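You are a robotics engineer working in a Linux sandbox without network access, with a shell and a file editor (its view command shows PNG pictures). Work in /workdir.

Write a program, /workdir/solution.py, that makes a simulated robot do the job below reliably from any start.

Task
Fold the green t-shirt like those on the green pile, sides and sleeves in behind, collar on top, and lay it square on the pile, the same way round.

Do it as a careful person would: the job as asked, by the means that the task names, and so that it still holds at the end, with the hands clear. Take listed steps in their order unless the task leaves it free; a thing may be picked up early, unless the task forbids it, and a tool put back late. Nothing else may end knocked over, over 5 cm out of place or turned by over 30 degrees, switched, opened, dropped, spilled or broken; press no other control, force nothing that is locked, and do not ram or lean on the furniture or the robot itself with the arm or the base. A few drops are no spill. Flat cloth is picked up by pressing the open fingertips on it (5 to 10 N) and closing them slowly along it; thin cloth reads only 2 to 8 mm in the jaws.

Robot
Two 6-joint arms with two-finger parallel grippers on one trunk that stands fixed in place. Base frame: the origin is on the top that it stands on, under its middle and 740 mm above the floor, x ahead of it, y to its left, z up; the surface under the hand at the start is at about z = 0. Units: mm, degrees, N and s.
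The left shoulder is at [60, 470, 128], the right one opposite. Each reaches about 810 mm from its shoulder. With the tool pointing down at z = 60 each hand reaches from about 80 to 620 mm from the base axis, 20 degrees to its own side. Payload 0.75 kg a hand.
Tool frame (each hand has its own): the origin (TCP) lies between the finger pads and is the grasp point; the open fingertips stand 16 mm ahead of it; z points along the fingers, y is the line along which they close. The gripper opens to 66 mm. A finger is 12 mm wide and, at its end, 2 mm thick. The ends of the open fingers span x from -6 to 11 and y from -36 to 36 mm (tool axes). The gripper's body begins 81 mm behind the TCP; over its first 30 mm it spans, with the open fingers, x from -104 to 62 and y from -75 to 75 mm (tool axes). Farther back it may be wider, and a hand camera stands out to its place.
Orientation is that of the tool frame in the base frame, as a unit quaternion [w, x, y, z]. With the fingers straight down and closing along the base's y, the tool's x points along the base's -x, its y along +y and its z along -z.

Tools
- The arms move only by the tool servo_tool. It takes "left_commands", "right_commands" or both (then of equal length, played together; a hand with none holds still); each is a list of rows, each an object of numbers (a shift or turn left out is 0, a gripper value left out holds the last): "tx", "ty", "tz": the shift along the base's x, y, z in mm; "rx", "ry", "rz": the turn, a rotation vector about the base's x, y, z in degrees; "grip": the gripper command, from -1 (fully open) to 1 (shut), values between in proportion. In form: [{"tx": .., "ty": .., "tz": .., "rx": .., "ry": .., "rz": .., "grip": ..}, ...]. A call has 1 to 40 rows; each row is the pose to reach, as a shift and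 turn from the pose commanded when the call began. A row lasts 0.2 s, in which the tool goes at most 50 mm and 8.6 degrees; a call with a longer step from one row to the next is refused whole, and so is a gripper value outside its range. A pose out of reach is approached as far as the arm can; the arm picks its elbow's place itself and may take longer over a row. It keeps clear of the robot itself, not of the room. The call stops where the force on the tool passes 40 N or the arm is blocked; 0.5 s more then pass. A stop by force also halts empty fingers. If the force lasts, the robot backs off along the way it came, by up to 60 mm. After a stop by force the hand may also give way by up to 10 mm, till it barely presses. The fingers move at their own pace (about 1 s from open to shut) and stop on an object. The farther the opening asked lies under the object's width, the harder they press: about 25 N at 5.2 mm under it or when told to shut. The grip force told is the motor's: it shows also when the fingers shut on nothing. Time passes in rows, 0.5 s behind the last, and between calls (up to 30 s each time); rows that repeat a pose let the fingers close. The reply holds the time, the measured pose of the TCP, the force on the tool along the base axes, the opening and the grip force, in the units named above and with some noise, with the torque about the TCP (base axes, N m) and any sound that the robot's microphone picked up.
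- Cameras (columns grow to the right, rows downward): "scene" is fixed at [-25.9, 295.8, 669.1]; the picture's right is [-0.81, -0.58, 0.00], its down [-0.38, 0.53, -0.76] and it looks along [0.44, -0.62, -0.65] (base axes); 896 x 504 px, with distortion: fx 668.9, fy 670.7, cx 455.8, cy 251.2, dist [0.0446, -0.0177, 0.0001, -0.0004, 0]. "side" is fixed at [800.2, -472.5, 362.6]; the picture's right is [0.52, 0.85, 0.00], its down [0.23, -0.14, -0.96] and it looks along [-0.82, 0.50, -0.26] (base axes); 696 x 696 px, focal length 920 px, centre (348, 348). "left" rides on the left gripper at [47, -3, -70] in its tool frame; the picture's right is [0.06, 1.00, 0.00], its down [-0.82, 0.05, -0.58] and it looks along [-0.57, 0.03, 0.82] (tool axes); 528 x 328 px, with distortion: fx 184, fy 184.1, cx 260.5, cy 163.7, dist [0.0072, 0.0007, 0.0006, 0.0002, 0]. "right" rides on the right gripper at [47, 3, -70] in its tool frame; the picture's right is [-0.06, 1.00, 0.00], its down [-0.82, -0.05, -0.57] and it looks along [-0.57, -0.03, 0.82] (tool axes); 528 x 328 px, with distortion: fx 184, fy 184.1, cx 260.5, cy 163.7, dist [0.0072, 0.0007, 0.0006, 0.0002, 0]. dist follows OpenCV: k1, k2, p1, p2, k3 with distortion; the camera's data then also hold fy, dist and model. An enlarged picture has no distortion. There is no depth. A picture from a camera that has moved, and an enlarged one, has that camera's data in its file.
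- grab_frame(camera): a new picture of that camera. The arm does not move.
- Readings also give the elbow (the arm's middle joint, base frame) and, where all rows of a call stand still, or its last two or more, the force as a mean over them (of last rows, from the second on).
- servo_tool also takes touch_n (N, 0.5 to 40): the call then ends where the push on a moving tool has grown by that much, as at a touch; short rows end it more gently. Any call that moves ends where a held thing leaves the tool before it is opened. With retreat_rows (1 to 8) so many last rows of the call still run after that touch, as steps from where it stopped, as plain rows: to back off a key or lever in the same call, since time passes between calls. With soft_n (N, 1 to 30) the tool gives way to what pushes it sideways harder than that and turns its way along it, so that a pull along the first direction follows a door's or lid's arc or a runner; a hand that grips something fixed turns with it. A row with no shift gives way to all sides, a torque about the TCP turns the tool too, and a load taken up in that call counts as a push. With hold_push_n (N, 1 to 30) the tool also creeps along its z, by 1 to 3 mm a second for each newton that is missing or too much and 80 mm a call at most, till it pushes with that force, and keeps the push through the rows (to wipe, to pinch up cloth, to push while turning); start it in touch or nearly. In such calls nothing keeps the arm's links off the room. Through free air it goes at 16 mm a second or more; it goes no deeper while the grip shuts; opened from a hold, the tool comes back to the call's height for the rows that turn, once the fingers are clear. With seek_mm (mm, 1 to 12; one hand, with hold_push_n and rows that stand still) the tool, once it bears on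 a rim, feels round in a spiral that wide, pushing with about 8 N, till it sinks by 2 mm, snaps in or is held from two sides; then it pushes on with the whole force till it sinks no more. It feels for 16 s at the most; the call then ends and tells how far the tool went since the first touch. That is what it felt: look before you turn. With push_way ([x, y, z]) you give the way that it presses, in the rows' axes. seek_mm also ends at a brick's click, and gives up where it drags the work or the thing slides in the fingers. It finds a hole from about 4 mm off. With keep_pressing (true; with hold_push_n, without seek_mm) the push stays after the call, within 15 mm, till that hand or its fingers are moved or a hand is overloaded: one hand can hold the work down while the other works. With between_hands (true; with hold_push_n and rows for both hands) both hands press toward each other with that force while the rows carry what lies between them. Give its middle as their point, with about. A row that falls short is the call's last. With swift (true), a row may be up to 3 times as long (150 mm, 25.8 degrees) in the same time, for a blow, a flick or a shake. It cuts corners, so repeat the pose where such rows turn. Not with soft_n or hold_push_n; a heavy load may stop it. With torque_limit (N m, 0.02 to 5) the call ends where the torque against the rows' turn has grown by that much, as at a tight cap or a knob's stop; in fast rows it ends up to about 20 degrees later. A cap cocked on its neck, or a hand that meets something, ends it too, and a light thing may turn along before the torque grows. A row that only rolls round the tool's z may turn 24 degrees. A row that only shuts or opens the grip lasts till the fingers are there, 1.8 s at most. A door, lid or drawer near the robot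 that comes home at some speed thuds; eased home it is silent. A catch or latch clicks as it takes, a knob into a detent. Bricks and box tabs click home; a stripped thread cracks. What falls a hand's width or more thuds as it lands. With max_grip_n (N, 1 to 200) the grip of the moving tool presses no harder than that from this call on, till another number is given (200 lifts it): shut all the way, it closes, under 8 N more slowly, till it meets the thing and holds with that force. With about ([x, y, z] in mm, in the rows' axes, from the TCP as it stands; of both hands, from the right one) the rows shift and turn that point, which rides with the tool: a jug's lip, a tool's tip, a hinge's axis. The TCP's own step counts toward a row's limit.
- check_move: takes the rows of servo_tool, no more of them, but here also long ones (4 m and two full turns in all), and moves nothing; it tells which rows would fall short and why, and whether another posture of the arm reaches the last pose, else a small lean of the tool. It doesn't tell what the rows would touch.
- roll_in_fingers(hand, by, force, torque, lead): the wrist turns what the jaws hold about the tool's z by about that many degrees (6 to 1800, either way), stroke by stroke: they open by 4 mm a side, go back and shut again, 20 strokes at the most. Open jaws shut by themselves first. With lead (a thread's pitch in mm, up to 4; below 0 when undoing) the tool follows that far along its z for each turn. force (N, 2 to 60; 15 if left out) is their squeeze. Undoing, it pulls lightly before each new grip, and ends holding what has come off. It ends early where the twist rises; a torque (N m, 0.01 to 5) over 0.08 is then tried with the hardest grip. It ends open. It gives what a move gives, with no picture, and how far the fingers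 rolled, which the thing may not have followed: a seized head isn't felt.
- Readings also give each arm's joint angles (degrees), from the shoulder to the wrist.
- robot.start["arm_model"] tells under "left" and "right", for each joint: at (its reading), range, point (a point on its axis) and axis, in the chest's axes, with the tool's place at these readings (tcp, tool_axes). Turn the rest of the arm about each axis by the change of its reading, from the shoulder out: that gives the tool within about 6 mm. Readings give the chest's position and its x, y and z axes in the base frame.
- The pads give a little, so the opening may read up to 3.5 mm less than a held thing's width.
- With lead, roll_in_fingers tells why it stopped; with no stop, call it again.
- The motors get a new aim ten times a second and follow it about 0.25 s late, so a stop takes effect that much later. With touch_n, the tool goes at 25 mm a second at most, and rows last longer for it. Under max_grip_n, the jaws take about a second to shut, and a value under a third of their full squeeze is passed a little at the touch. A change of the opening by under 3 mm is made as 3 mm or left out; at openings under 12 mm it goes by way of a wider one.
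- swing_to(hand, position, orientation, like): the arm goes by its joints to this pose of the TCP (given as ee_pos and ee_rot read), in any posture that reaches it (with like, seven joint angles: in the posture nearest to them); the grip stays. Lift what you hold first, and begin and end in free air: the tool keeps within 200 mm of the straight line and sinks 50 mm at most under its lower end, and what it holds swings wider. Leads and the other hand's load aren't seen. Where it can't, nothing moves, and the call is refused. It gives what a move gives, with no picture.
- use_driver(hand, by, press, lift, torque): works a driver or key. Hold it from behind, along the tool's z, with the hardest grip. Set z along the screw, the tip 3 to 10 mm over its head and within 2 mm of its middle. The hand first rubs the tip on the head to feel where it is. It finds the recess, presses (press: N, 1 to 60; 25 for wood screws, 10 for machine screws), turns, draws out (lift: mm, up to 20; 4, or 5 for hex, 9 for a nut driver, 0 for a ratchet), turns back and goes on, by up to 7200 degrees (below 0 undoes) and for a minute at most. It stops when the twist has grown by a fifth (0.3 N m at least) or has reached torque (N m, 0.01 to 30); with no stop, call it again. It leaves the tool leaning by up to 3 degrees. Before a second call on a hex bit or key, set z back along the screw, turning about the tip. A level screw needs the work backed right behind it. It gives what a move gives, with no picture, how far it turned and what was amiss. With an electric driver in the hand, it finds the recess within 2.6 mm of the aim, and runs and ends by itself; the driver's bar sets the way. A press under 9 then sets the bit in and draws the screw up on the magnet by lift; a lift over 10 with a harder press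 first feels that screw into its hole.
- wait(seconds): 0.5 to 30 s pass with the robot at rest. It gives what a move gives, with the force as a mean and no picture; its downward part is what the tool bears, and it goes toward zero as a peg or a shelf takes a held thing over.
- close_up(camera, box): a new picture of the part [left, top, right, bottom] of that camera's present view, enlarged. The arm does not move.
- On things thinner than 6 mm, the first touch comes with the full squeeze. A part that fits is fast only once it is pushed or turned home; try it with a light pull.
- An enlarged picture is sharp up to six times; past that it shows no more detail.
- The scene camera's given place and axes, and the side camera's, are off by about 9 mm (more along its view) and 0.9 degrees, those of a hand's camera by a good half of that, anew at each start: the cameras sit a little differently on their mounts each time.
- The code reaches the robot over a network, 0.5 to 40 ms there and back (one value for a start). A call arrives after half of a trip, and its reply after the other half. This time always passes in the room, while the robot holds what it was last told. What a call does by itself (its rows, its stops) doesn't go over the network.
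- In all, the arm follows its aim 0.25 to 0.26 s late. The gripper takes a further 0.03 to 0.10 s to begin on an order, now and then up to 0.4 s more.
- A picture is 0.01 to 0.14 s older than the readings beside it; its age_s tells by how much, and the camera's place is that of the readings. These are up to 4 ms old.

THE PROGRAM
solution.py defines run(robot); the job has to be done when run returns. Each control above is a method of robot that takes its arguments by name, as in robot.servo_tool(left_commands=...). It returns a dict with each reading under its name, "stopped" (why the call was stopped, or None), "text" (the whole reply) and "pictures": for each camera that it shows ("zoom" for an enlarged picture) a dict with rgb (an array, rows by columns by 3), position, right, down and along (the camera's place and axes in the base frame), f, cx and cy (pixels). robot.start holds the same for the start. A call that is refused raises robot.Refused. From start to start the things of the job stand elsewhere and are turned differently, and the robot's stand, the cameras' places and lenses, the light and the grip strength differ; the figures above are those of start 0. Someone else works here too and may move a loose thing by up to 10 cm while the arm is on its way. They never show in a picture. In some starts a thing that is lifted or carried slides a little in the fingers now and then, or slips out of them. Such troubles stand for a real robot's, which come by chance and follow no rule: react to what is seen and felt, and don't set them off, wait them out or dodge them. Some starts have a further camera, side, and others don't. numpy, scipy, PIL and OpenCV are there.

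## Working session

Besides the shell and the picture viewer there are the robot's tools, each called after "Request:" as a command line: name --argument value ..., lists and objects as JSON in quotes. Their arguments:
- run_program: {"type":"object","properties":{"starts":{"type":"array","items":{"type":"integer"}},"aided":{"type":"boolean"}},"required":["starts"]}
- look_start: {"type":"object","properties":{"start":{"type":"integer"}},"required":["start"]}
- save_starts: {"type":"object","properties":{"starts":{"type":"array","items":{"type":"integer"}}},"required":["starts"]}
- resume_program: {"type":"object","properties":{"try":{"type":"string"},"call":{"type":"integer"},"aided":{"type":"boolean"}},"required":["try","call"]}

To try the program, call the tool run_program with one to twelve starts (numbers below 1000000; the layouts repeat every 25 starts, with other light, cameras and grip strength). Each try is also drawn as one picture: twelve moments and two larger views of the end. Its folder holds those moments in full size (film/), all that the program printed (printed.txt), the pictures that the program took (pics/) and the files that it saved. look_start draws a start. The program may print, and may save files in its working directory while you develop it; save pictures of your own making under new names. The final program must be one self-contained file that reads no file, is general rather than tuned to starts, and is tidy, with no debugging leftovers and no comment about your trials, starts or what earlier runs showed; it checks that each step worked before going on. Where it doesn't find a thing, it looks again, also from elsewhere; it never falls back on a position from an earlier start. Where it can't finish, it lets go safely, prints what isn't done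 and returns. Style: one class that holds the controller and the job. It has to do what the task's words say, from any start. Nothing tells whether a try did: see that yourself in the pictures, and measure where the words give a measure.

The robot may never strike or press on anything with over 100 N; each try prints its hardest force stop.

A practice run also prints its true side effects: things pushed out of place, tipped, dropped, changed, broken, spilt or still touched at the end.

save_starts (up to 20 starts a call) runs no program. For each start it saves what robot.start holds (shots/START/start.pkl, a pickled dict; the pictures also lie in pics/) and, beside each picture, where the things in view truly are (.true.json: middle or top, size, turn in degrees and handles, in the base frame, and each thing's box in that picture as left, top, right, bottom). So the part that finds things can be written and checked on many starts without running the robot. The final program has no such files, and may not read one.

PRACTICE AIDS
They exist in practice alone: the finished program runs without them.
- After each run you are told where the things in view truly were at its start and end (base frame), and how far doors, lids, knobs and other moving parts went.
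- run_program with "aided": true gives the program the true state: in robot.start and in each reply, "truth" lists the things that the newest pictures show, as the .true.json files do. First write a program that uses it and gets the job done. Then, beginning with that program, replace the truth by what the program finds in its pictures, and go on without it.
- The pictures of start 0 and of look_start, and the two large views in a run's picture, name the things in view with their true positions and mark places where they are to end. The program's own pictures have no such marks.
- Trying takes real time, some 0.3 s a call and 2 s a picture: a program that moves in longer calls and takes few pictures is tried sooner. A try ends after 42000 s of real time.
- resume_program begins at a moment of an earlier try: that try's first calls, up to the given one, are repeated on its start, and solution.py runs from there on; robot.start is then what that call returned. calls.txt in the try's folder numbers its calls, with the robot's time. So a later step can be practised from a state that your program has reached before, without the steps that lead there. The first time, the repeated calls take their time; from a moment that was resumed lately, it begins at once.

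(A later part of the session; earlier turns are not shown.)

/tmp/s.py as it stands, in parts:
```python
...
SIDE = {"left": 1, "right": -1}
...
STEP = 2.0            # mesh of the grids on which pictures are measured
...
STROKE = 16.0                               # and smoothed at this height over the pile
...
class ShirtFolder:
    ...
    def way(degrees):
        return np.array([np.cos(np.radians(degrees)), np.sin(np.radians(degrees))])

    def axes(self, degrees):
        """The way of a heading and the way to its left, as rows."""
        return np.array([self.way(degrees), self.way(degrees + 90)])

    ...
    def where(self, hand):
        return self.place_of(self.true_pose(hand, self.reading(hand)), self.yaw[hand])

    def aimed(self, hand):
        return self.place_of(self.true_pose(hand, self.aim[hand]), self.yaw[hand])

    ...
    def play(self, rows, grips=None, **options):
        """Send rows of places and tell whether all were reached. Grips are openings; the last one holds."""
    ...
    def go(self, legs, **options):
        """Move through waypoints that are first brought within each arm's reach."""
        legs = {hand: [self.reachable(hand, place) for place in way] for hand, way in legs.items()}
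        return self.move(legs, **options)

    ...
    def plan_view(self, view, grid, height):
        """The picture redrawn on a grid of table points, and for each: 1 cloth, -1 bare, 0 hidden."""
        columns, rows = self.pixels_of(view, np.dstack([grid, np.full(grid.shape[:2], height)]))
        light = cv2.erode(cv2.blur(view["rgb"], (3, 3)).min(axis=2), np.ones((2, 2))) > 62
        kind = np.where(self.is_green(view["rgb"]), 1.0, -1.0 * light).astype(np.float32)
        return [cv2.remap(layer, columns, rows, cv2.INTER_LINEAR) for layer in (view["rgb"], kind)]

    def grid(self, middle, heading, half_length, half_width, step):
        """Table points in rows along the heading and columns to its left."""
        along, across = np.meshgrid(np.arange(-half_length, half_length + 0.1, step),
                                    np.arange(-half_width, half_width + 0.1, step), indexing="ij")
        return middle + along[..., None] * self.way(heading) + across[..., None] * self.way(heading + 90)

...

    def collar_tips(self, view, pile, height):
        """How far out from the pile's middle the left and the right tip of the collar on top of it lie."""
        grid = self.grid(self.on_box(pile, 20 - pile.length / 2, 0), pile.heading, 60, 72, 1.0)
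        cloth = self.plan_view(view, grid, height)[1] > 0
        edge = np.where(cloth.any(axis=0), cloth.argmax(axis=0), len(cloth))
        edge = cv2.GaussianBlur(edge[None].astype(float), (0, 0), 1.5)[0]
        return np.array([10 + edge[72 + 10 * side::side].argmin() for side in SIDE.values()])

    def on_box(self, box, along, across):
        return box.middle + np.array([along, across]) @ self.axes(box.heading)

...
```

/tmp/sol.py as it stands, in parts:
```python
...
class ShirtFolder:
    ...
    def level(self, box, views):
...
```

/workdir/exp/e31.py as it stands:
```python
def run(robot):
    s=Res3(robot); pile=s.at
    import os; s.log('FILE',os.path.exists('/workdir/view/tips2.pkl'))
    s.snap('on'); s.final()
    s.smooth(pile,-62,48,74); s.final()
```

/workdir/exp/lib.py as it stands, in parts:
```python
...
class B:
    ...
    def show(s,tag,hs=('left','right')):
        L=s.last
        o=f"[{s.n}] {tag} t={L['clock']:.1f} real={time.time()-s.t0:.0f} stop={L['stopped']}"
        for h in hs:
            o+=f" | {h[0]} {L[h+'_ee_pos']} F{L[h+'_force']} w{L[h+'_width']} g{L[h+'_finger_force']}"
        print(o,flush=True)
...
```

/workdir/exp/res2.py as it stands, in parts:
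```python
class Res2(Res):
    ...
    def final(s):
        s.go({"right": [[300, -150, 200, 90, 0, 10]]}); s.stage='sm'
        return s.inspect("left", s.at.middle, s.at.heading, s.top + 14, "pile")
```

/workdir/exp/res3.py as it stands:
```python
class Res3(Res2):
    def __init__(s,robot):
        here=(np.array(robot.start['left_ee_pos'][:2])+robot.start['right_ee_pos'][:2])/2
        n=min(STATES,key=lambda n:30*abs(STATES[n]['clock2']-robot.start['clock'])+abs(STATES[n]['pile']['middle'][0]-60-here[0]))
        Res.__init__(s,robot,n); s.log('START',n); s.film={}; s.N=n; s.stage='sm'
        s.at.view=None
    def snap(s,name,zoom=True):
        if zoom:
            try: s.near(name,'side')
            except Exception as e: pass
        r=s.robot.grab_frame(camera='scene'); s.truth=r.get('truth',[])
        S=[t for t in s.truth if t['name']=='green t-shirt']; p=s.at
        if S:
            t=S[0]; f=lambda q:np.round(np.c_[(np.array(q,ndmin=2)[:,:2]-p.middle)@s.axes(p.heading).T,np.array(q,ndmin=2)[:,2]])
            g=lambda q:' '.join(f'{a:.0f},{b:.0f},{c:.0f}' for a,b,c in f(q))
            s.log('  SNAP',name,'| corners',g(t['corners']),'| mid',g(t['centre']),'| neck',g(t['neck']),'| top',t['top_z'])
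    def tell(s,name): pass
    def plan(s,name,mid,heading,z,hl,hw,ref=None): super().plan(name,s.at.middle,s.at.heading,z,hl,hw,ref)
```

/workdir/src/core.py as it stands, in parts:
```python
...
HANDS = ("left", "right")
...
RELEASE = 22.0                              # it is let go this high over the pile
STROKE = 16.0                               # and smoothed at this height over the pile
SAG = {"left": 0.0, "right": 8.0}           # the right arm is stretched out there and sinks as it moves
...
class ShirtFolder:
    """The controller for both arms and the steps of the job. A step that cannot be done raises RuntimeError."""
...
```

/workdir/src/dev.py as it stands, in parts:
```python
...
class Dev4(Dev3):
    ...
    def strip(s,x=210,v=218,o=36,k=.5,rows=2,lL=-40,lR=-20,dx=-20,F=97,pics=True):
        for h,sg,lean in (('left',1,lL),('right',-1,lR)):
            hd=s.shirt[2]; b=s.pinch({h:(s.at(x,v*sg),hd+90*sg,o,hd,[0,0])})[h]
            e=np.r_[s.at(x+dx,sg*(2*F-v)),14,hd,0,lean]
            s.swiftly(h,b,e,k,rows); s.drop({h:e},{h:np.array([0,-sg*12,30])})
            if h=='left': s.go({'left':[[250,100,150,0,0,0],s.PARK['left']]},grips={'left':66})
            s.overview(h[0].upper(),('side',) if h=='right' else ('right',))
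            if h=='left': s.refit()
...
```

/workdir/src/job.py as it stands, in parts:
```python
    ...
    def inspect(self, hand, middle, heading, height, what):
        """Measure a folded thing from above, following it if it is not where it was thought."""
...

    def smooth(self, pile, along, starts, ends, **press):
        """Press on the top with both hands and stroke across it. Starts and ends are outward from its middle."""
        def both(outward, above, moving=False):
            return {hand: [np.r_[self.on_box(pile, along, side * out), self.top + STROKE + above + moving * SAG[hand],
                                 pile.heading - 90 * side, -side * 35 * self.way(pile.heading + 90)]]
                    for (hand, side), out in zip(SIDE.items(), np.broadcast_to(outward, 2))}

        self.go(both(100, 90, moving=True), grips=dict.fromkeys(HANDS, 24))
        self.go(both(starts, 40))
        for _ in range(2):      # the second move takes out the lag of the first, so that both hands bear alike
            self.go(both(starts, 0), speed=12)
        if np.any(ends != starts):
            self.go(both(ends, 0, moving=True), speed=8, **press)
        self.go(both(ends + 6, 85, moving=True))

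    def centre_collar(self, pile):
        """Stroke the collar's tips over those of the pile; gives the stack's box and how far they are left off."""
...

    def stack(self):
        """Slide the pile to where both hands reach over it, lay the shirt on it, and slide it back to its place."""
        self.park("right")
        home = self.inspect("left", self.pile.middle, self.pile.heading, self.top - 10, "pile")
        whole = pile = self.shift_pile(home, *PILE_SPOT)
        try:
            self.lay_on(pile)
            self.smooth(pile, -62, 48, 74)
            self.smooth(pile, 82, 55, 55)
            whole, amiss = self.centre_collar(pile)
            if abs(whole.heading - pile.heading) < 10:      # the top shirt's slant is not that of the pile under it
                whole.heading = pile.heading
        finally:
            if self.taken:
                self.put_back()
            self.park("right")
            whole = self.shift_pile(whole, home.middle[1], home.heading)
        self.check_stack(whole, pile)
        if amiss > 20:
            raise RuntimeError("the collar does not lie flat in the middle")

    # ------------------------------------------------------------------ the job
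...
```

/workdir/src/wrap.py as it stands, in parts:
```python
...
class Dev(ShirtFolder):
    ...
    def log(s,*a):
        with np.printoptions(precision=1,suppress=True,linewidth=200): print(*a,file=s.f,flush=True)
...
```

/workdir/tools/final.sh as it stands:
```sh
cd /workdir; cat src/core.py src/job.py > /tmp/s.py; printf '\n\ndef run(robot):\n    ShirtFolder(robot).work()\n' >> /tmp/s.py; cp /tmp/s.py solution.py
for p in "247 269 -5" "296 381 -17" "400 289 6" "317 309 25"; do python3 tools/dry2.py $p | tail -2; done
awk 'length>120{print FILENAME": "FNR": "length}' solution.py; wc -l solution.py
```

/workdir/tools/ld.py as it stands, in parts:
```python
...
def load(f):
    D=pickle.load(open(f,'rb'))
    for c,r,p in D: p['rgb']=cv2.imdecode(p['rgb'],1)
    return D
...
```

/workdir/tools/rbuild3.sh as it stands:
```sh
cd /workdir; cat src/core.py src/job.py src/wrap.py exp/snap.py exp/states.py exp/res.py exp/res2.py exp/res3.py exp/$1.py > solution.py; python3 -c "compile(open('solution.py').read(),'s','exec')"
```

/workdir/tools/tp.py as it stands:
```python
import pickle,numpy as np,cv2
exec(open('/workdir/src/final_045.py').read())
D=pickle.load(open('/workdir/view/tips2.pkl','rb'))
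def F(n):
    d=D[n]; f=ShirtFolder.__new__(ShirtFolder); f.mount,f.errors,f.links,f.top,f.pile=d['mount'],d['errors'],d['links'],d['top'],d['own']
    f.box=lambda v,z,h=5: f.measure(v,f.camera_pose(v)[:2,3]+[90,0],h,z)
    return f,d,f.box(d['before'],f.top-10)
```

Request:
resume_program --try "045_start257" --call 123 --aided true

```text
start 257: the program ran to its end; ended at 221 s after 20 calls; force stops 0; side effects: sports pile was pushed out of place; picture: runs/051_start257/film.png
truly, at the start (base frame, mm): green t-shirt middle [279.0, -100.0, 2.0], its own corners (two of the hem, then the upper outer ends) [[510.0, 67.0, 2.0], [511.0, -266.0, 2.0], [164.0, -352.0, 3.0], [164.0, 153.0, 3.0]], the middle of its top edge [76.0, -100.0, 2.0], 100% lying open; folded green t-shirt middle [357.0, 386.0, 31.0], turned 82.0 degrees; folded green t-shirt middle [360.0, 399.0, 10.0], turned 79.0 degrees
truly, at the end (base frame, mm): green t-shirt middle [356.0, 145.0, 56.0], its own corners (two of the hem, then the upper outer ends) [[268.0, 86.0, 50.0], [260.0, 163.0, 49.0], [358.0, 113.0, 47.0], [350.0, 176.0, 51.0]], the middle of its top edge [277.0, 129.0, 48.0], 26% lying open; folded green t-shirt middle [351.0, 143.0, 31.0], turned 98.0 degrees; folded green t-shirt middle [349.0, 144.0, 10.0], turned 95.0 degrees
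```

Request:
resume_program --try "045_start253" --call 123 --aided true

```text
start 253: the program ran to its end; ended at 218 s after 20 calls; force stops 0; side effects: sports pile was pushed out of place; picture: runs/052_start253/film.png
truly, at the start (base frame, mm): green t-shirt middle [279.0, -100.0, 2.0], its own corners (two of the hem, then the upper outer ends) [[510.0, 67.0, 2.0], [511.0, -266.0, 2.0], [164.0, -352.0, 3.0], [164.0, 153.0, 3.0]], the middle of its top edge [76.0, -100.0, 2.0], 100% lying open; folded green t-shirt middle [350.0, 247.0, 31.0], turned 94.0 degrees; folded green t-shirt middle [348.0, 253.0, 10.0], turned 92.0 degrees
truly, at the end (base frame, mm): green t-shirt middle [362.0, 151.0, 55.0], its own corners (two of the hem, then the upper outer ends) [[284.0, 113.0, 51.0], [271.0, 166.0, 45.0], [336.0, 98.0, 57.0], [339.0, 195.0, 56.0]], the middle of its top edge [257.0, 143.0, 43.0], 27% lying open; folded green t-shirt middle [361.0, 142.0, 31.0], turned 99.0 degrees; folded green t-shirt middle [359.0, 143.0, 10.0], turned 96.0 degrees
```

```bash
cd /workdir; cat > tools/show.sh <<'EOF'
# usage: show.sh run... : logs and strips of resumed tries
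cd /workdir; L=""
for r in "$@"; do d=$(ls -d runs/${r}_start*); echo "== $d"; grep -E "SNAP|FILE|MEAS|Trace|Error" $d/log.txt | cut -c1-170; L="$L $d/strip.jpg"; done
python3 - $L <<'EOP'
import sys,cv2,numpy as np
rows=[]
for p in sys.argv[1:]:
    im=cv2.imread(p); T=[im[y:y+300,x:x+360] for y in range(0,im.shape[0],300) for x in range(0,im.shape[1],360)]
    T=[t[:,:280] if t[:,285:].max()<12 else t for t in T if t.max()>30]; rows.append(np.hstack(T))
if max(r.shape[1] for r in rows)<=940 and len(rows)>1:
    W=max(r.shape[1] for r in rows); rows=[cv2.copyMakeBorder(r,0,0,0,W-r.shape[1],0) for r in rows]; rows+=[rows[0]*0]*(len(rows)%2); rows=[np.hstack(rows[i:i+2]) for i in range(0,len(rows),2)]
W=max(r.shape[1] for r in rows); im=np.vstack([cv2.copyMakeBorder(r,0,0,0,W-r.shape[1],0) for r in rows]); k=min(.8,1500/W)
cv2.imwrite('view/m.jpg',cv2.resize(im,None,fx=k,fy=k,interpolation=cv2.INTER_AREA))
EOP
EOF
bash tools/show.sh 049 050 051 052; for r in 049 050 051 052; do echo $r; grep -E "^t=" runs/${r}_start*/log.txt | sed -n '9,12p' | sed -E 's/want \[[^]]*\] //; s/ w [0-9].*//' ; done
```

```text
== runs/049_start249
FILE True
  SNAP on | corners -83,91,52 -79,-81,51 101,-86,54 100,93,53 | mid 15,6,57 | neck -59,19,70 | top 88.0
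  SNAP sm1 | corners -83,97,43 -87,-91,51 101,-86,54 98,92,56 | mid 10,5,55 | neck -76,9,49 | top 80.0
== runs/050_start259
FILE True
  SNAP on | corners -89,91,62 -94,-74,48 90,-94,45 101,82,51 | mid 3,2,56 | neck -96,18,43 | top 81.0
  SNAP sm1 | corners -92,107,63 -106,-70,57 89,-93,47 99,83,56 | mid -0,5,54 | neck -104,18,43 | top 75.0
== runs/051_start257
FILE True
  SNAP on | corners -82,86,50 -84,-91,58 104,-94,56 98,95,61 | mid 14,-2,57 | neck -62,4,55 | top 95.0
  SNAP sm1 | corners -86,87,49 -81,-106,48 103,-94,57 96,93,64 | mid 10,-3,56 | neck -71,-8,48 | top 79.0
== runs/052_start253
FILE True
  SNAP on | corners -94,79,62 -89,-85,50 92,-88,44 92,89,51 | mid 3,3,57 | neck -95,11,56 | top 83.0
  SNAP sm1 | corners -104,99,56 -102,-81,55 90,-88,50 91,89,53 | mid -2,7,55 | neck -107,13,43 | top 78.0
049
t=208.7 n=1 l err [-2.7 -1.4 -1.  -0.4 -0.5 -0.2] F [-0.4, -0.3, 1.2]
t=208.7 n=1 r err [-1.9 -0.3 -1.5  0.1 -0.2 -0.3] F [-1.0, -1.4, 2.3]
t=210.0 n=4 l err [-0.4 -3.8 -1.9 -0.1 -0.6 -0.3] F [2.4, -4.0, -0.1]
t=210.0 n=4 r err [ -2.8   1.6 -12.7  -0.1  -0.7  -0.6] F [4.1, 6.1, 0.4]
050
t=205.8 n=1 l err [ 1.7 -0.8  0.7  0.1  0.6 -0.5] F [1.2, 0.0, 7.4]
t=205.8 n=1 r err [-0.1  1.4  1.2  0.3 -0.   0.7] F [1.2, 2.3, 3.6]
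t=207.1 n=4 l err [-3.7 -5.   0.6 -0.5 -0.6  0.1] F [1.3, -5.0, 4.0]
t=207.1 n=4 r err [ -6.4   2.1 -10.4   0.6  -0.6  -1.2] F [1.9, 6.1, -0.8]
051
t=212.4 n=1 l err [ 0.9 -0.5  1.4 -0.1  0.5 -0.1] F [-1.4, 1.3, 7.0]
t=212.4 n=1 r err [-0.4  2.   0.6  0.2 -0.1  0.4] F [2.8, 4.4, 3.9]
t=213.7 n=4 l err [-1.1 -7.6  0.8 -0.5 -0.6 -0.3] F [2.8, -6.4, 5.7]
t=213.7 n=4 r err [-6.   2.1 -7.3  0.2 -0.6 -0.4] F [2.0, 6.9, 1.3]
052
t=209.9 n=1 l err [ 3.9 -1.9  3.   0.3  1.  -0.5] F [-0.1, 3.3, 11.9]
t=209.9 n=1 r err [ 0.9  1.1  1.1 -0.3  0.2  0.3] F [2.0, 2.4, 2.9]
t=211.2 n=4 l err [-2.9 -9.8  2.5 -1.  -0.1 -0.7] F [4.7, -7.4, 8.5]
t=211.2 n=4 r err [-7.8  3.7 -9.2  0.1 -0.7 -0.5] F [3.1, 7.4, 1.9]
```

View /workdir/view/m.jpg

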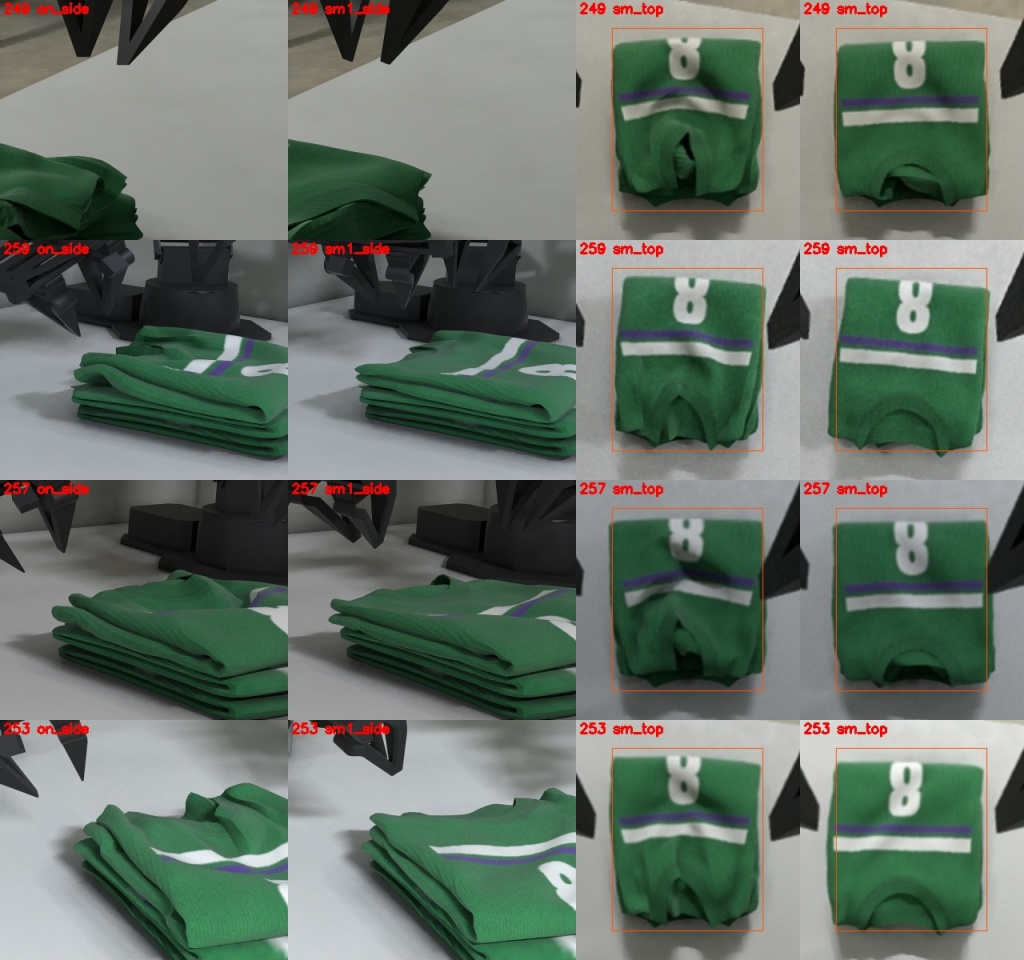

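```bash
cd /workdir && cat > exp/e32.py <<'EOF'
class T(Res3):
    def fstroke(self,pile,along,strokes,force=3,speed=8,da=0,settle=5):
        def both(k, level, more=0, al=0):
            return {hand: [np.r_[self.on_box(pile, along+al, SIDE[hand] * ((ends[k] if k is not None else 100)+more)),
                                 level[hand] if isinstance(level,dict) else level,
                                 pile.heading - 90 * SIDE[hand], -SIDE[hand] * 35 * self.way(pile.heading + 90)]]
                    for hand, ends in strokes.items()}
        z=self.top+STROKE; press=dict(hold_push_n=force,push_way=[0,0,-1])
        self.go(both(None, z+90), grips=dict.fromkeys(strokes, 24))
        self.go(both(0, z+40))
        for _ in range(2): self.go(both(0, z+4), speed=12)
        self.play({h:[self.aimed(h)]*settle for h in strokes},**press)
        self.go(both(1,{h:self.where(h)[2] for h in strokes},al=da),speed=speed,**press)
        self.log('MEAS end',[np.r_[(self.where(h)[:2]-pile.middle)@self.axes(pile.heading).T,self.where(h)[2]].round() for h in strokes])
        self.go(both(1,z+85,more=6,al=da))
        self.n+=1; self.snap(f'sm{self.n}',False)
def run(robot):
    s=T(robot); pile=s.at
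    s.fstroke(pile,-64,{'left':(38,72),'right':(38,72)}); s.final()
    s.fstroke(pile,-66,{'left':(54,76),'right':(54,76)}); s.final()
EOF
bash tools/rbuild3.sh e32
cat > tools/reg.py <<'EOF'
exec(open('/workdir/tools/tp.py').read())
def shade(f,view,grid,h):
    return f.plan_view(view,grid,h)[0].astype(np.float32)[...,::2].sum(axis=2)
def print_pose(f,pile,view,h):
    pat=shade(f,pile.view,f.grid(f.on_box(pile,28,0),pile.heading,56,82,2.),f.top-2)
    best=(-1,)
    for t in np.arange(-24,25,1.5):
        g=f.grid(f.on_box(pile,28,0),pile.heading+t,56+50,82+50,2.)
        sc=cv2.matchTemplate(shade(f,view,g,h),pat,cv2.TM_CCOEFF_NORMED); r,c=np.unravel_index(sc.argmax(),sc.shape)
        if sc.max()>best[0]: best=sc.max(),t,g[r+28,c+41]
    q,t,m=best
    neck=m-(28+88)*f.way(pile.heading+t)
    return q,t,(m-f.on_box(pile,28,0))@f.axes(pile.heading).T,(neck-pile.middle)@f.axes(pile.heading).T,neck
def dark(f,view,neck,heading,h):
    g=f.plan_view(view,f.grid(neck+8*f.way(heading),heading,24,45,1.),h)[0][...,1].astype(float)
    ref=np.median(f.plan_view(view,f.grid(neck+40*f.way(heading),heading,12,60,1.),h)[0][...,1])
    return [int((g<k*ref).sum()) for k in(.3,.4,.5)]
if __name__=='__main__':
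  import glob
  T={}
  for p in glob.glob('/workdir/view/t0*.txt'):
    for r in np.loadtxt(p,ndmin=2):
        if len(r)==10: T[int(r[0])]=((r[5:7]-r[7:9])@np.array([[np.cos(np.radians(r[9]-90)),np.sin(np.radians(r[9]-90))],[-np.sin(np.radians(r[9]-90)),np.cos(np.radians(r[9]-90))]]).T).round()
  for n in D:
    f,d,p=F(n); out=''
    for v in d['afters'][:-1]:
        q,t,m,nk,neck=print_pose(f,p,v,f.top+18); out+=' | q%.2f t%5.1f m%3.0f,%3.0f neck%3.0f %s'%(q,t,*m,nk[1],dark(f,v,neck,p.heading+t,f.top+18))
    print(n,T.get(n),out)
EOF
python3 tools/reg.py
```

```text
201 [-104.    3.]  | q0.95 t -1.5 m -6,  6 neck  9 [0, 0, 62]
202 [-103.  -12.]  | q0.94 t  0.0 m -4,  0 neck  0 [0, 0, 0]
203 [-92.  28.]  | q0.91 t -3.0 m -3, 14 neck 20 [302, 718, 1068]
204 [-99.   3.]  | q0.93 t -3.0 m  0,  4 neck 10 [157, 202, 283]
205 [-101.   10.]  | q0.94 t  0.0 m -2, 12 neck 12 [0, 2, 84]
206 [-98.  10.]  | q0.93 t -1.5 m -2, 12 neck 15 [1, 14, 82]
207 [-100.    5.]  | q0.94 t -3.0 m -2,  6 neck 12 [0, 8, 60]
208 [-97.  11.]  | q0.93 t -3.0 m  0,  8 neck 14 [16, 75, 130]
209 [-96.   5.]  | q0.93 t -4.5 m  2, -0 neck  9 [84, 111, 158]
210 [-93.  14.]  | q0.95 t -3.0 m  3, 10 neck 16 [21, 96, 330]
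211 [-97.  -1.]  | q0.94 t  1.5 m  4,  6 neck  3 [0, 15, 202]
212 [-100.    4.]  | q0.94 t -3.0 m -2,  6 neck 12 [0, 0, 9]
213 [-98.   0.]  | q0.91 t -1.5 m  2,  2 neck  5 [6, 76, 301]
214 [-94.  -1.]  | q0.94 t -1.5 m  6,  4 neck  7 [73, 158, 211]
215 [-99.  22.]  | q0.91 t -7.5 m -4,  3 neck 18 [236, 512, 765]
216 [-100.    6.]  | q0.94 t -3.0 m -4,  8 neck 14 [0, 2, 71]
217 [-104.   -3.]  | q0.92 t  4.5 m -3,  8 neck -1 [0, 0, 20]
218 [-107.   -7.]  | q0.93 t  1.5 m -6,  4 neck  1 [0, 0, 4]
219 [-99.  -5.]  | q0.95 t  1.5 m -2,  4 neck  1 [0, 1, 102]
220 [-101.   10.]  | q0.93 t  0.0 m -4, 14 neck 14 [3, 7, 69]
221 [-101.   -3.]  | q0.92 t -1.5 m -0, -2 neck  1 [0, 0, 127]
222 [-88.  -6.]  | q0.94 t  0.0 m  8, -8 neck -8 [151, 307, 489]
223 [-102.    5.]  | q0.93 t -1.5 m -6, 10 neck 13 [0, 19, 197]
224 [-104.    7.]  | q0.94 t  0.0 m -4, 12 neck 12 [0, 11, 57]
225 [-99.   1.]  | q0.93 t  1.5 m -4,  6 neck  3 [0, 13, 183]
226 [-107.   -5.]  | q0.93 t  0.0 m-10,  2 neck  2 [0, 0, 10]
227 [-100.   -1.]  | q0.94 t -1.5 m -2,  4 neck  7 [0, 0, 3]
228 [-99.   7.]  | q0.93 t  0.0 m -2, 14 neck 14 [0, 17, 43]
229 [-95.  -0.]  | q0.96 t  0.0 m  2,  0 neck  0 [2, 76, 347]
230 [-109.   -3.]  | q0.90 t  0.0 m  0, -2 neck -2 [0, 0, 45] | q0.91 t  0.0 m -4, -0 neck  0 [2, 4, 81]
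231 [-103.    2.]  | q0.92 t  0.0 m -0,  6 neck  6 [0, 17, 55]
232 [-103.   -5.]  | q0.92 t -1.5 m -4,  2 neck  5 [0, 23, 252]
233 [-108.    4.]  | q0.96 t -1.5 m -4, 10 neck 13 [0, 10, 94] | q0.96 t  0.0 m -8,  6 neck  6 [0, 37, 110]
234 [-102.   -0.]  | q0.93 t -1.5 m -4,  2 neck  5 [0, 0, 4]
235 [-100.    3.]  | q0.93 t -1.5 m -2,  2 neck  5 [22, 91, 149]
236 [-99.  -6.]  | q0.92 t  4.5 m  2,  4 neck -5 [0, 2, 80]
237 [-100.    9.]  | q0.91 t  1.5 m -0, 18 neck 15 [0, 9, 117]
238 [-96.   2.]  | q0.93 t  0.0 m  2,  8 neck  8 [27, 64, 92]
239 [-102.    8.]  | q0.94 t -6.0 m -1, 12 neck 24 [38, 137, 182] | q0.94 t -6.0 m -5, 13 neck 25 [15, 87, 119] | q0.95 t -4.5 m -9,  9 neck 18 [0, 10, 22]
240 [-102.   -1.]  | q0.93 t -4.5 m -0, -4 neck  5 [0, 0, 13]
241 [-90.   2.]  | q0.94 t  0.0 m  6,  8 neck  8 [212, 292, 366]
242 [-107.   -9.]  | q0.93 t  0.0 m-12,  0 neck  0 [0, 0, 111]
243 [-88.   7.]  | q0.93 t -3.0 m -4,  4 neck 10 [307, 581, 1029]
244 [-96.  12.]  | q0.90 t -4.5 m  4,  2 neck 11 [60, 191, 313]
245 [-100.   12.]  | q0.94 t  0.0 m  0, 12 neck 12 [0, 57, 115]
246 [-95.   5.]  | q0.92 t -3.0 m  6,  4 neck 10 [5, 22, 249]
247 [-94. -17.]  | q0.95 t -3.0 m  3,-14 neck -8 [123, 214, 309]
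248 [-103.    7.]  | q0.93 t -6.0 m -4, -2 neck 11 [3, 23, 64]
249 [-84.   7.]  | q0.92 t  1.5 m  2,  6 neck  3 [764, 1223, 1639]
250 [-101.   -6.]  | q0.94 t  1.5 m -2,  8 neck  5 [0, 0, 0]
251 [-105.   -6.]  | q0.92 t  1.5 m -6,  2 neck -1 [0, 0, 0]
252 [-101.   -7.]  | q0.93 t -4.5 m -1,-16 neck -7 [0, 5, 45] | q0.94 t -6.0 m -3,-14 neck -2 [0, 6, 73]
253 [-107.   12.]  | q0.92 t -4.5 m -7, 15 neck 24 [59, 149, 412] | q0.94 t -4.5 m -9, 15 neck 24 [8, 62, 328] | q0.95 t -3.0 m-16,  9 neck 15 [0, 27, 263]
254 [-99.  -9.]  | q0.93 t  0.0 m  2,-10 neck-10 [63, 112, 163] | q0.94 t  0.0 m -0, -8 neck -8 [19, 51, 147] | q0.94 t  0.0 m -2,-10 neck-10 [2, 8, 64] | q0.94 t  0.0 m -2, -8 neck -8 [0, 38, 96]
255 [-101.   -1.]  | q0.92 t  0.0 m -2, -4 neck -4 [0, 64, 162]
256 [-92.  -5.]  | q0.91 t  3.0 m -2,  8 neck  2 [458, 595, 789]
257 [-78.   0.]  | q0.93 t  0.0 m -6,  4 neck  4 [1012, 1339, 1562]
258 [-106.   -7.]  | q0.94 t  1.5 m -6,  4 neck  1 [0, 0, 51]
259 [-112.   51.]  | q0.90 t -7.5 m -3, 10 neck 26 [15, 34, 133] | q0.91 t-10.5 m -8, 14 neck 35 [21, 33, 95] | q0.91 t-12.0 m-13, 17 neck 41 [1, 5, 51] | q0.91 t-13.5 m-22, 22 neck 49 [0, 5, 18]
260 [-96.   1.]  | q0.93 t  0.0 m  2,  6 neck  6 [53, 106, 251]
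```

Request:
resume_program --try "045_start253" --call 123 --aided true

```text
start 253: the program ran to its end; ended at 227 s after 24 calls; force stops 0; side effects: sports pile was pushed out of place; picture: runs/053_start253/film.png
truly, at the start (base frame, mm): green t-shirt middle [279.0, -100.0, 2.0], its own corners (two of the hem, then the upper outer ends) [[510.0, 67.0, 2.0], [511.0, -266.0, 2.0], [164.0, -352.0, 3.0], [164.0, 153.0, 3.0]], the middle of its top edge [76.0, -100.0, 2.0], 100% lying open; folded green t-shirt middle [350.0, 247.0, 31.0], turned 94.0 degrees; folded green t-shirt middle [348.0, 253.0, 10.0], turned 92.0 degrees
truly, at the end (base frame, mm): green t-shirt middle [363.0, 142.0, 55.0], its own corners (two of the hem, then the upper outer ends) [[289.0, 92.0, 56.0], [271.0, 160.0, 45.0], [341.0, 86.0, 53.0], [338.0, 184.0, 58.0]], the middle of its top edge [257.0, 116.0, 43.0], 27% lying open; folded green t-shirt middle [361.0, 142.0, 31.0], turned 99.0 degrees; folded green t-shirt middle [359.0, 143.0, 10.0], turned 96.0 degrees
```

Request:
resume_program --try "045_start257" --call 123 --aided true

```text
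start 257: the program ran to its end; ended at 228 s after 24 calls; force stops 0; side effects: sports pile was pushed out of place; picture: runs/054_start257/film.png
truly, at the start (base frame, mm): green t-shirt middle [279.0, -100.0, 2.0], its own corners (two of the hem, then the upper outer ends) [[510.0, 67.0, 2.0], [511.0, -266.0, 2.0], [164.0, -352.0, 3.0], [164.0, 153.0, 3.0]], the middle of its top edge [76.0, -100.0, 2.0], 100% lying open; folded green t-shirt middle [357.0, 386.0, 31.0], turned 82.0 degrees; folded green t-shirt middle [360.0, 399.0, 10.0], turned 79.0 degrees
truly, at the end (base frame, mm): green t-shirt middle [356.0, 140.0, 55.0], its own corners (two of the hem, then the upper outer ends) [[271.0, 79.0, 49.0], [261.0, 158.0, 49.0], [359.0, 110.0, 47.0], [346.0, 174.0, 52.0]], the middle of its top edge [250.0, 110.0, 44.0], 28% lying open; folded green t-shirt middle [351.0, 143.0, 31.0], turned 98.0 degrees; folded green t-shirt middle [349.0, 144.0, 10.0], turned 95.0 degrees
```

Request:
resume_program --try "045_start259" --call 126 --aided true

```text
start 259: the program ran to its end; ended at 222 s after 24 calls; force stops 0; side effects: sports pile was pushed out of place; picture: runs/055_start259/film.png
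truly, at the start (base frame, mm): green t-shirt middle [279.0, -100.0, 2.0], its own corners (two of the hem, then the upper outer ends) [[510.0, 67.0, 2.0], [510.0, -266.0, 2.0], [164.0, -352.0, 3.0], [164.0, 152.0, 3.0]], the middle of its top edge [76.0, -100.0, 2.0], 100% lying open; folded green t-shirt middle [271.0, 291.0, 31.0], turned 74.0 degrees; folded green t-shirt middle [276.0, 298.0, 10.0], turned 71.0 degrees
truly, at the end (base frame, mm): green t-shirt middle [259.0, 149.0, 54.0], its own corners (two of the hem, then the upper outer ends) [[171.0, 113.0, 45.0], [161.0, 156.0, 43.0], [228.0, 94.0, 55.0], [234.0, 206.0, 57.0]], the middle of its top edge [155.0, 135.0, 43.0], 26% lying open; folded green t-shirt middle [256.0, 150.0, 31.0], turned 99.0 degrees; folded green t-shirt middle [254.0, 151.0, 10.0], turned 97.0 degrees
```

Request:
resume_program --try "045_start249" --call 123 --aided true

```text
start 249: the program ran to its end; ended at 225 s after 24 calls; force stops 0; side effects: sports pile was pushed out of place; picture: runs/056_start249/film.png
truly, at the start (base frame, mm): green t-shirt middle [279.0, -100.0, 2.0], its own corners (two of the hem, then the upper outer ends) [[510.0, 67.0, 2.0], [510.0, -266.0, 2.0], [164.0, -352.0, 3.0], [164.0, 152.0, 3.0]], the middle of its top edge [76.0, -100.0, 2.0], 100% lying open; folded green t-shirt middle [381.0, 242.0, 31.0], turned 80.0 degrees; folded green t-shirt middle [385.0, 255.0, 10.0], turned 78.0 degrees
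truly, at the end (base frame, mm): green t-shirt middle [380.0, 146.0, 55.0], its own corners (two of the hem, then the upper outer ends) [[296.0, 85.0, 47.0], [277.0, 152.0, 44.0], [375.0, 102.0, 51.0], [358.0, 190.0, 56.0]], the middle of its top edge [277.0, 113.0, 43.0], 26% lying open; folded green t-shirt middle [377.0, 150.0, 31.0], turned 99.0 degrees; folded green t-shirt middle [375.0, 151.0, 10.0], turned 97.0 degrees
```

```bash
cd /workdir; bash tools/show.sh 053 054 055 056; for r in 053 054; do echo $r; grep -E "^t=" runs/${r}_start*/log.txt | sed -n '7,12p' | sed -E 's/ w [0-9].*//' ; done
```

```text
== runs/053_start253
MEAS end [array([-66.,  68.,  59.]), array([-72., -62.,  53.])]
  SNAP sm1 | corners -105,92,57 -95,-101,56 92,-88,44 90,89,54 | mid -0,-1,55 | neck -107,-5,43 | top 80.0
MEAS end [array([-70.,  69.,  58.]), array([-73., -67.,  52.])]
  SNAP sm2 | corners -111,84,55 -101,-101,56 92,-88,45 87,88,57 | mid -3,-2,55 | neck -111,-13,43 | top 82.0
== runs/054_start257
MEAS end [array([-66.,  67.,  57.]), array([-70., -63.,  55.])]
  SNAP sm1 | corners -91,82,60 -90,-100,66 106,-94,55 96,92,65 | mid 12,-5,55 | neck -96,-15,44 | top 79.0
MEAS end [array([-69.,  71.,  57.]), array([-73., -68.,  54.])]
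  SNAP sm2 | corners -88,81,49 -90,-109,62 106,-93,56 87,93,50 | mid 9,-8,55 | neck -100,-23,44 | top 81.0
== runs/055_start259
MEAS end [array([-64.,  69.,  58.]), array([-70., -65.,  53.])]
  SNAP sm1 | corners -88,104,60 -102,-77,57 90,-94,45 100,83,55 | mid 1,3,54 | neck -101,12,43 | top 75.0
MEAS end [array([-68.,  73.,  58.]), array([-72., -69.,  52.])]
  SNAP sm2 | corners -94,98,58 -104,-85,54 90,-94,44 95,81,61 | mid -0,-0,54 | neck -105,3,43 | top 77.0
== runs/056_start249
MEAS end [array([-66.,  67.,  55.]), array([-71., -63.,  51.])]
  SNAP sm1 | corners -92,91,60 -84,-98,49 102,-86,53 98,91,57 | mid 10,3,55 | neck -87,-0,43 | top 80.0
MEAS end [array([-69.,  70.,  55.]), array([-72., -67.,  51.])]
  SNAP sm2 | corners -90,87,44 -83,-104,59 103,-85,55 90,90,57 | mid 7,-2,55 | neck -100,-18,43 | top 87.0
053
t=200.6 n=1 l want [296.6 173.5  59.  -82.    4.9 -34.7] err [ 1.7 -2.7  1.1 -0.4  0.2 -0.3] F [2.8, -2.9, 2.1]
t=200.6 n=1 r want [307.2  98.2  59.   98.   -4.9  34.7] err [-1.9  1.7 -0.1  0.5 -0.2  0.1] F [1.0, 0.7, 1.8]
t=202.1 n=5 l want [296.6 173.5  59.  -82.    4.9 -34.7] err [ 1.8 -2.8  0.7 -0.1  0.5 -0.4] F [1.9, -2.1, 5.7]
t=202.1 n=5 r want [307.2  98.2  59.   98.   -4.9  34.7] err [-0.9  1.5 -4.6  0.   0.   0.4] F [1.5, 0.7, 3.8]
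t=203.6 n=5 l want [291.9 207.2  59.7 -82.    4.9 -34.7] err [-1.8 -4.4 -1.1 -0.2 -0.4 -0.2] F [2.5, -6.3, 4.7]
t=203.6 n=5 r want [311.9  64.6  54.4  98.   -4.9  34.7] err [-9.4  9.1 -1.6  0.4 -0.4  0.4] F [0.9, 9.0, 4.8]
054
t=202.3 n=1 l want [277.1 175.3  59.  -82.    4.9 -34.7] err [-0.6 -1.7  0.7 -0.2  0.1 -0.4] F [0.3, -0.8, 2.8]
t=202.3 n=1 r want [287.7 100.1  59.   98.   -4.9  34.7] err [-0.4  0.8 -0.2  0.  -0.1  0.3] F [-0.8, 1.6, 1.7]
t=203.9 n=5 l want [277.1 175.3  59.  -82.    4.9 -34.7] err [-0.5 -2.5 -1.6 -0.2  0.  -0.8] F [0.4, -0.2, 4.9]
t=203.9 n=5 r want [287.7 100.1  59.   98.   -4.9  34.7] err [ 0.2  1.6 -4.5 -0.1  0.1  0.8] F [0.6, 1.6, 4.9]
t=205.4 n=5 l want [272.4 209.   57.4 -82.    4.9 -34.7] err [-1.5 -5.4 -0.6 -0.4 -0.3 -0.4] F [2.3, -6.4, 4.8]
t=205.4 n=5 r want [292.5  66.4  54.5  98.   -4.9  34.7] err [-7.5  8.5  0.   0.9 -0.6  0.5] F [1.0, 8.5, 5.1]
```

View /workdir/view/m.jpg

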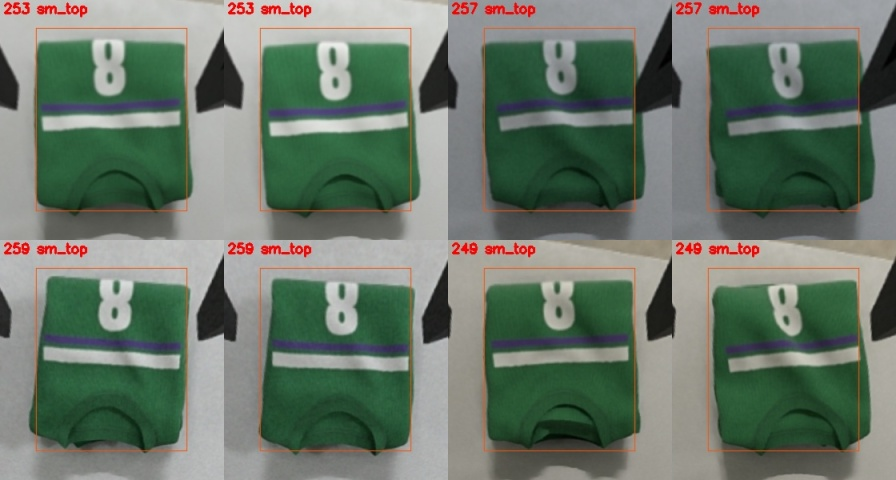

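```bash
cd /workdir && cp src/job.py src/job_045.py && cp src/core.py src/core_045.py && python3 - <<'EOF'
s=open('src/job.py').read()
a=s.index('    def collar_tips('); b=s.index('    def on_box(')
s=s[:a]+'''    def collar_on(self, pile, view):
        """Find the collar on top of a stack by laying the pile's print, made symmetric, over that in a view of it.

        Gives how alike the prints are, how far the collar lies left of the pile's middle, and the area of deep shadow
        in the neck, which a band that stands up casts.
        """
        def shade(view, grid, height):
            return self.plan_view(view, grid, height)[0][..., ::2].sum(axis=2, dtype=np.float32)

        centre, height, matches = self.on_box(pile, PRINT, 0), self.top + 18, []
        pattern = shade(pile.view, self.grid(centre, pile.heading, 56, 82, STEP), self.top - 2)
        for heading in pile.heading + np.arange(-24, 25, 1.5):
            grid = self.grid(centre, heading, 56 + 50, 82 + 50, STEP)
            scores = cv2.matchTemplate(shade(view, grid, height), pattern + pattern[:, ::-1], cv2.TM_CCOEFF_NORMED)
            best = np.unravel_index(scores.argmax(), scores.shape) + np.array(pattern.shape) // 2
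            matches.append((scores.max(), heading, grid[tuple(best)]))
        likeness, heading, centre = max(matches, key=lambda match: match[0])
        neck = centre - (PRINT + pile.length / 2 - 32) * self.way(heading)
        inside, chest = (self.plan_view(view, self.grid(neck + ahead * self.way(heading), heading, 18, 45, 1.0),
                                        height)[0][..., 1] for ahead in (0, 40))
        return SimpleNamespace(likeness=likeness, offset=(neck - pile.middle) @ self.way(pile.heading + 90),
                               shadow=np.sum(inside < 0.4 * np.median(chest)))

'''+s[b:]
open('src/job.py','w').write(s)
c=open('src/core.py').read()
c=c.replace('''SAG = {''','''PRINT = 28.0                                # the print is compared this far beyond a folded shirt's middle
SAG = {''')
open('src/core.py','w').write(c)
EOF
cat src/core.py src/job.py > /tmp/s.py; sed -i 's#/workdir/src/final_045.py#/tmp/s.py#' tools/tp.py; cat > tools/reg2.py <<'EOF'
exec(open('/workdir/tools/tp.py').read())
import glob
T={}
for p in glob.glob('/workdir/view/t0*.txt'):
    for r in np.loadtxt(p,ndmin=2):
        if len(r)==10: T[int(r[0])]=((r[5:7]-r[7:9])@np.array([-np.sin(np.radians(r[9]-90)),np.cos(np.radians(r[9]-90))]))
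E=[];S=[];Q=[]
for n in D:
    f,d,p=F(n); c=f.collar_on(p,d['afters'][-2]); E.append((n,round(c.offset-T[n]))); Q.append(c.likeness)
    c=f.collar_on(p,d['afters'][0]); S.append((int(c.shadow),n,round(c.offset)))
e=np.array(E)[:,1]; print('err',e.mean(),e.std(),[x for x in E if abs(x[1]-e.mean())>6]); print('q',min(Q),max(Q)); print(sorted(S)[::-1][:16]); print('offsets',sorted(s[2] for s in S))
for n in(201,249): f,d,p=F(n); print('pile on itself',f.collar_on(p,p.view)); 
EOF
python3 tools/reg2.py
```

```text
err -0.6 4.227686522595229 [(203, -12), (215, -9), (225, -8), (232, 8), (244, -8), (249, -8), (255, -9), (256, 6), (258, 7)]
q 0.89053607 0.94107425
[(1335, 257, 0), (799, 249, -1), (543, 243, 4), (527, 256, 1), (514, 203, 16), (378, 215, 13), (147, 204, 1), (131, 253, 16), (71, 229, -6), (71, 213, 1), (51, 244, 4), (51, 225, -7), (45, 235, 1), (37, 255, -10), (36, 246, 5), (36, 223, 7)]
offsets [-16, -16, -13, -12, -10, -9, -8, -7, -6, -6, -5, -5, -5, -5, -4, -3, -2, -1, -1, -1, 0, 0, 0, 1, 1, 1, 1, 1, 1, 1, 1, 2, 2, 3, 3, 4, 4, 4, 5, 5, 5, 6, 6, 7, 7, 8, 8, 8, 9, 9, 9, 10, 11, 13, 13, 14, 16, 16, 17, 22]
pile on itself namespace(likeness=np.float32(0.9286004), offset=np.float64(-2.0000000000000036), shadow=np.int64(0))
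pile on itself namespace(likeness=np.float32(0.9114749), offset=np.float64(-2.0000000000000195), shadow=np.int64(0))
```

```bash
cd /workdir && python3 - <<'EOF'
s=open('src/job.py').read()
a=s.index('    def smooth('); b=s.index('    def stack(')
s=s[:a]+'''    def smooth(self, pile, along, starts, ends):
        """Press on the top with both hands and stroke across it. Starts and ends are outward from its middle."""
        def both(outward, above):
            return {hand: [np.r_[self.on_box(pile, along, side * out), self.top + up,
                                 pile.heading - 90 * side, -side * 35 * self.way(pile.heading + 90)]]
                    for (hand, side), (out, up) in zip(SIDE.items(), np.broadcast(np.full(2, outward), above))}

        press = dict(hold_push_n=2, push_way=[0, 0, -1])
        self.go(both(100, 110), grips=dict.fromkeys(HANDS, 24))
        self.go(both(starts, STROKE + 36))
        for _ in range(2):      # the second move takes out the lag of the first
            self.go(both(starts, STROKE), speed=12)
        self.play({hand: [self.aimed(hand)] * 5 for hand in HANDS}, **press)
        if np.any(ends != starts):
            self.go(both(ends, [self.where(hand)[2] - self.top + SAG[hand] / 2 for hand in HANDS]), speed=8, **press)
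        self.go(both(ends + 6, 105))

    def tidy_collar(self, pile):
        """Stroke the collar till it lies flat in the middle; gives the stack's box and what was seen of the collar."""
        sides = np.array(list(SIDE.values()))
        for tries_left in range(3, -1, -1):
            self.go({"right": [[300, -150, 200, 90, 0, 10]]})
            whole = self.inspect("left", pile.middle, pile.heading, self.top + 14, "pile")
            collar = self.collar_on(pile, whole.view)
            if collar.likeness < 0.6 or (abs(collar.offset) < 15 and collar.shadow < 260) or not tries_left:
                return whole, collar
            starts = np.clip(52 + sides * collar.offset, 30, 74)
            spread = 18 if collar.shadow >= 260 else 6
            self.smooth(pile, -66, starts, starts + spread - sides * np.clip(0.7 * collar.offset, -20, 20))

    @staticmethod
    def check_stack(whole, pile, collar):
        """The stack has to look as the pile did: the same print on top, a flat collar in the middle, no larger."""
        if collar.likeness < 0.6:
            raise RuntimeError("the shirt does not lie collar up on the pile")
        if abs(collar.offset) > 25 or collar.shadow > 340:
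            raise RuntimeError("the collar does not lie flat in the middle")
        if whole.length > pile.length + 25 or whole.width > pile.width + 35:
            raise RuntimeError("the shirt stands out over the pile's edges")

'''+s[b:]
s=s.replace('''            self.smooth(pile, -62, 48, 74)
            self.smooth(pile, 82, 55, 55)
            whole, amiss = self.centre_collar(pile)''','''            self.smooth(pile, -64, 39, 72)
            self.smooth(pile, 82, 55, 55)
            whole, collar = self.tidy_collar(pile)''')
s=s.replace('''        self.check_stack(whole, pile)
        if amiss > 20:
            raise RuntimeError("the collar does not lie flat in the middle")
''','''        self.check_stack(whole, pile, collar)
''')
open('src/job.py','w').write(s)
c=open('src/core.py').read()
c=c.replace('''STROKE = 16.0                               # and smoothed at this height over the pile''','''STROKE = 20.0                               # and its top is felt for from this height''')
open('src/core.py','w').write(c)
r=open('exp/res3.py').read()
r=r.replace("s.at.view=None","s.at.view=pickle.load(open('/workdir/view/tips2.pkl','rb'))[n]['before']")
r+='''    def collar_on(s,pile,view):
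        c=super().collar_on(pile,view); s.log('MEAS q%.2f off %.0f shadow %d'%(c.likeness,c.offset,c.shadow)); return c
    def smooth(s,pile,along,a,b):
        s.log('MEAS stroke',along,np.round(a),np.round(b)); ShirtFolder.smooth(s,pile,along,a,b); s.n+=1; s.snap(f'sm{s.n}',False)
'''
open('exp/res3.py','w').write(r)
EOF
cat > exp/e33.py <<'EOF'
def run(robot):
    s=Res3(robot); pile=s.at
    s.smooth(pile,-64,39,72); s.smooth(pile,82,55,55); s.tidy_collar(pile)
EOF
bash tools/final.sh; bash tools/rbuild3.sh e33
```

```text
Stopped: 'NoneType' object is not subscriptable. Not done: laying it on the pile.
Stopped: 'NoneType' object is not subscriptable. Not done: laying it on the pile.
Stopped: 'NoneType' object is not subscriptable. Not done: laying it on the pile.
Stopped: 'NoneType' object is not subscriptable. Not done: laying it on the pile.
931 solution.py
```

```bash
cd /workdir && cat tools/dry2.py | head -40
```

```text
# dry run with canned perception: finds programming errors and refused rows
import sys,os,pickle,numpy as np
sys.path.insert(0,'/workdir/tools'); from fake import Fake
os.makedirs('/tmp/dry',exist_ok=True); os.chdir('/tmp/dry')
exec(open('/tmp/s.py').read())
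def box(m,h,L,W,height=12):
    a,b=np.meshgrid(np.arange(-L/2,L/2,2.),np.arange(-W/2,W/2,2.))
    return SimpleNamespace(middle=np.array(m,float),heading=h,length=L,width=W,height=height,view=None,points=np.c_[a.ravel(),b.ravel()])
C=ShirtFolder
def survey(s): s.shirt=np.r_[285,-100,0,TEE.ravel()]
C.survey_shirt=survey
HOME=[float(x) for x in sys.argv[1:4]] or [400,289,6]
def fp(s): s.top=42; s.pile=box(HOME[:2],HOME[2],223,177,32)
C.find_pile=fp
cnt={'n':0}
def cb(s,v,side,line):
    cnt['n']+=1; k=(cnt['n']-1)%3
    if k==0: return np.array([[-74.5,217.6]]*100)
    if k==1: return np.array([[210,166.]]*100)
    return np.zeros((0,2))
C.cloth_beyond=cb
def ov(s,h): v=s.look_from(h,np.r_[s.on_shirt(-155,50+50*SIDE[h]),284,0,0,0]); v['matched']=0; return v
C.overlook=ov
C.measure=lambda s,v,m,h,z: box(m,h,452,184,z) if z==7 else box(m,h,226,186 if z==12 else 177,z)
C.top_of=lambda s,b:70
C.collar_lead=lambda s,b: 3
hold={'n':0}
def holds(s,least): hold['n']+=1; return least not in(1.5,5.4)
C.holds=holds
T=iter([[46,50],[72,10],[10,72],[10,10],[50,50]])
C.collar_tips=lambda s,*a: np.array(next(T))
run(Fake(0))
```

Request:
resume_program --try "045_start249" --call 123 --aided true

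```text
start 249: the program ran to its end; ended at 216 s after 19 calls; force stops 0; side effects: sports pile was pushed out of place; picture: runs/057_start249/film.png
truly, at the start (base frame, mm): green t-shirt middle [279.0, -100.0, 2.0], its own corners (two of the hem, then the upper outer ends) [[510.0, 67.0, 2.0], [510.0, -266.0, 2.0], [164.0, -352.0, 3.0], [164.0, 152.0, 3.0]], the middle of its top edge [76.0, -100.0, 2.0], 100% lying open; folded green t-shirt middle [381.0, 242.0, 31.0], turned 80.0 degrees; folded green t-shirt middle [385.0, 255.0, 10.0], turned 78.0 degrees
truly, at the end (base frame, mm): green t-shirt middle [382.0, 153.0, 54.0], its own corners (two of the hem, then the upper outer ends) [[294.0, 92.0, 50.0], [273.0, 166.0, 46.0], [368.0, 106.0, 50.0], [367.0, 200.0, 55.0]], the middle of its top edge [282.0, 131.0, 43.0], 26% lying open; folded green t-shirt middle [377.0, 150.0, 31.0], turned 99.0 degrees; folded green t-shirt middle [375.0, 151.0, 10.0], turned 97.0 degrees
```

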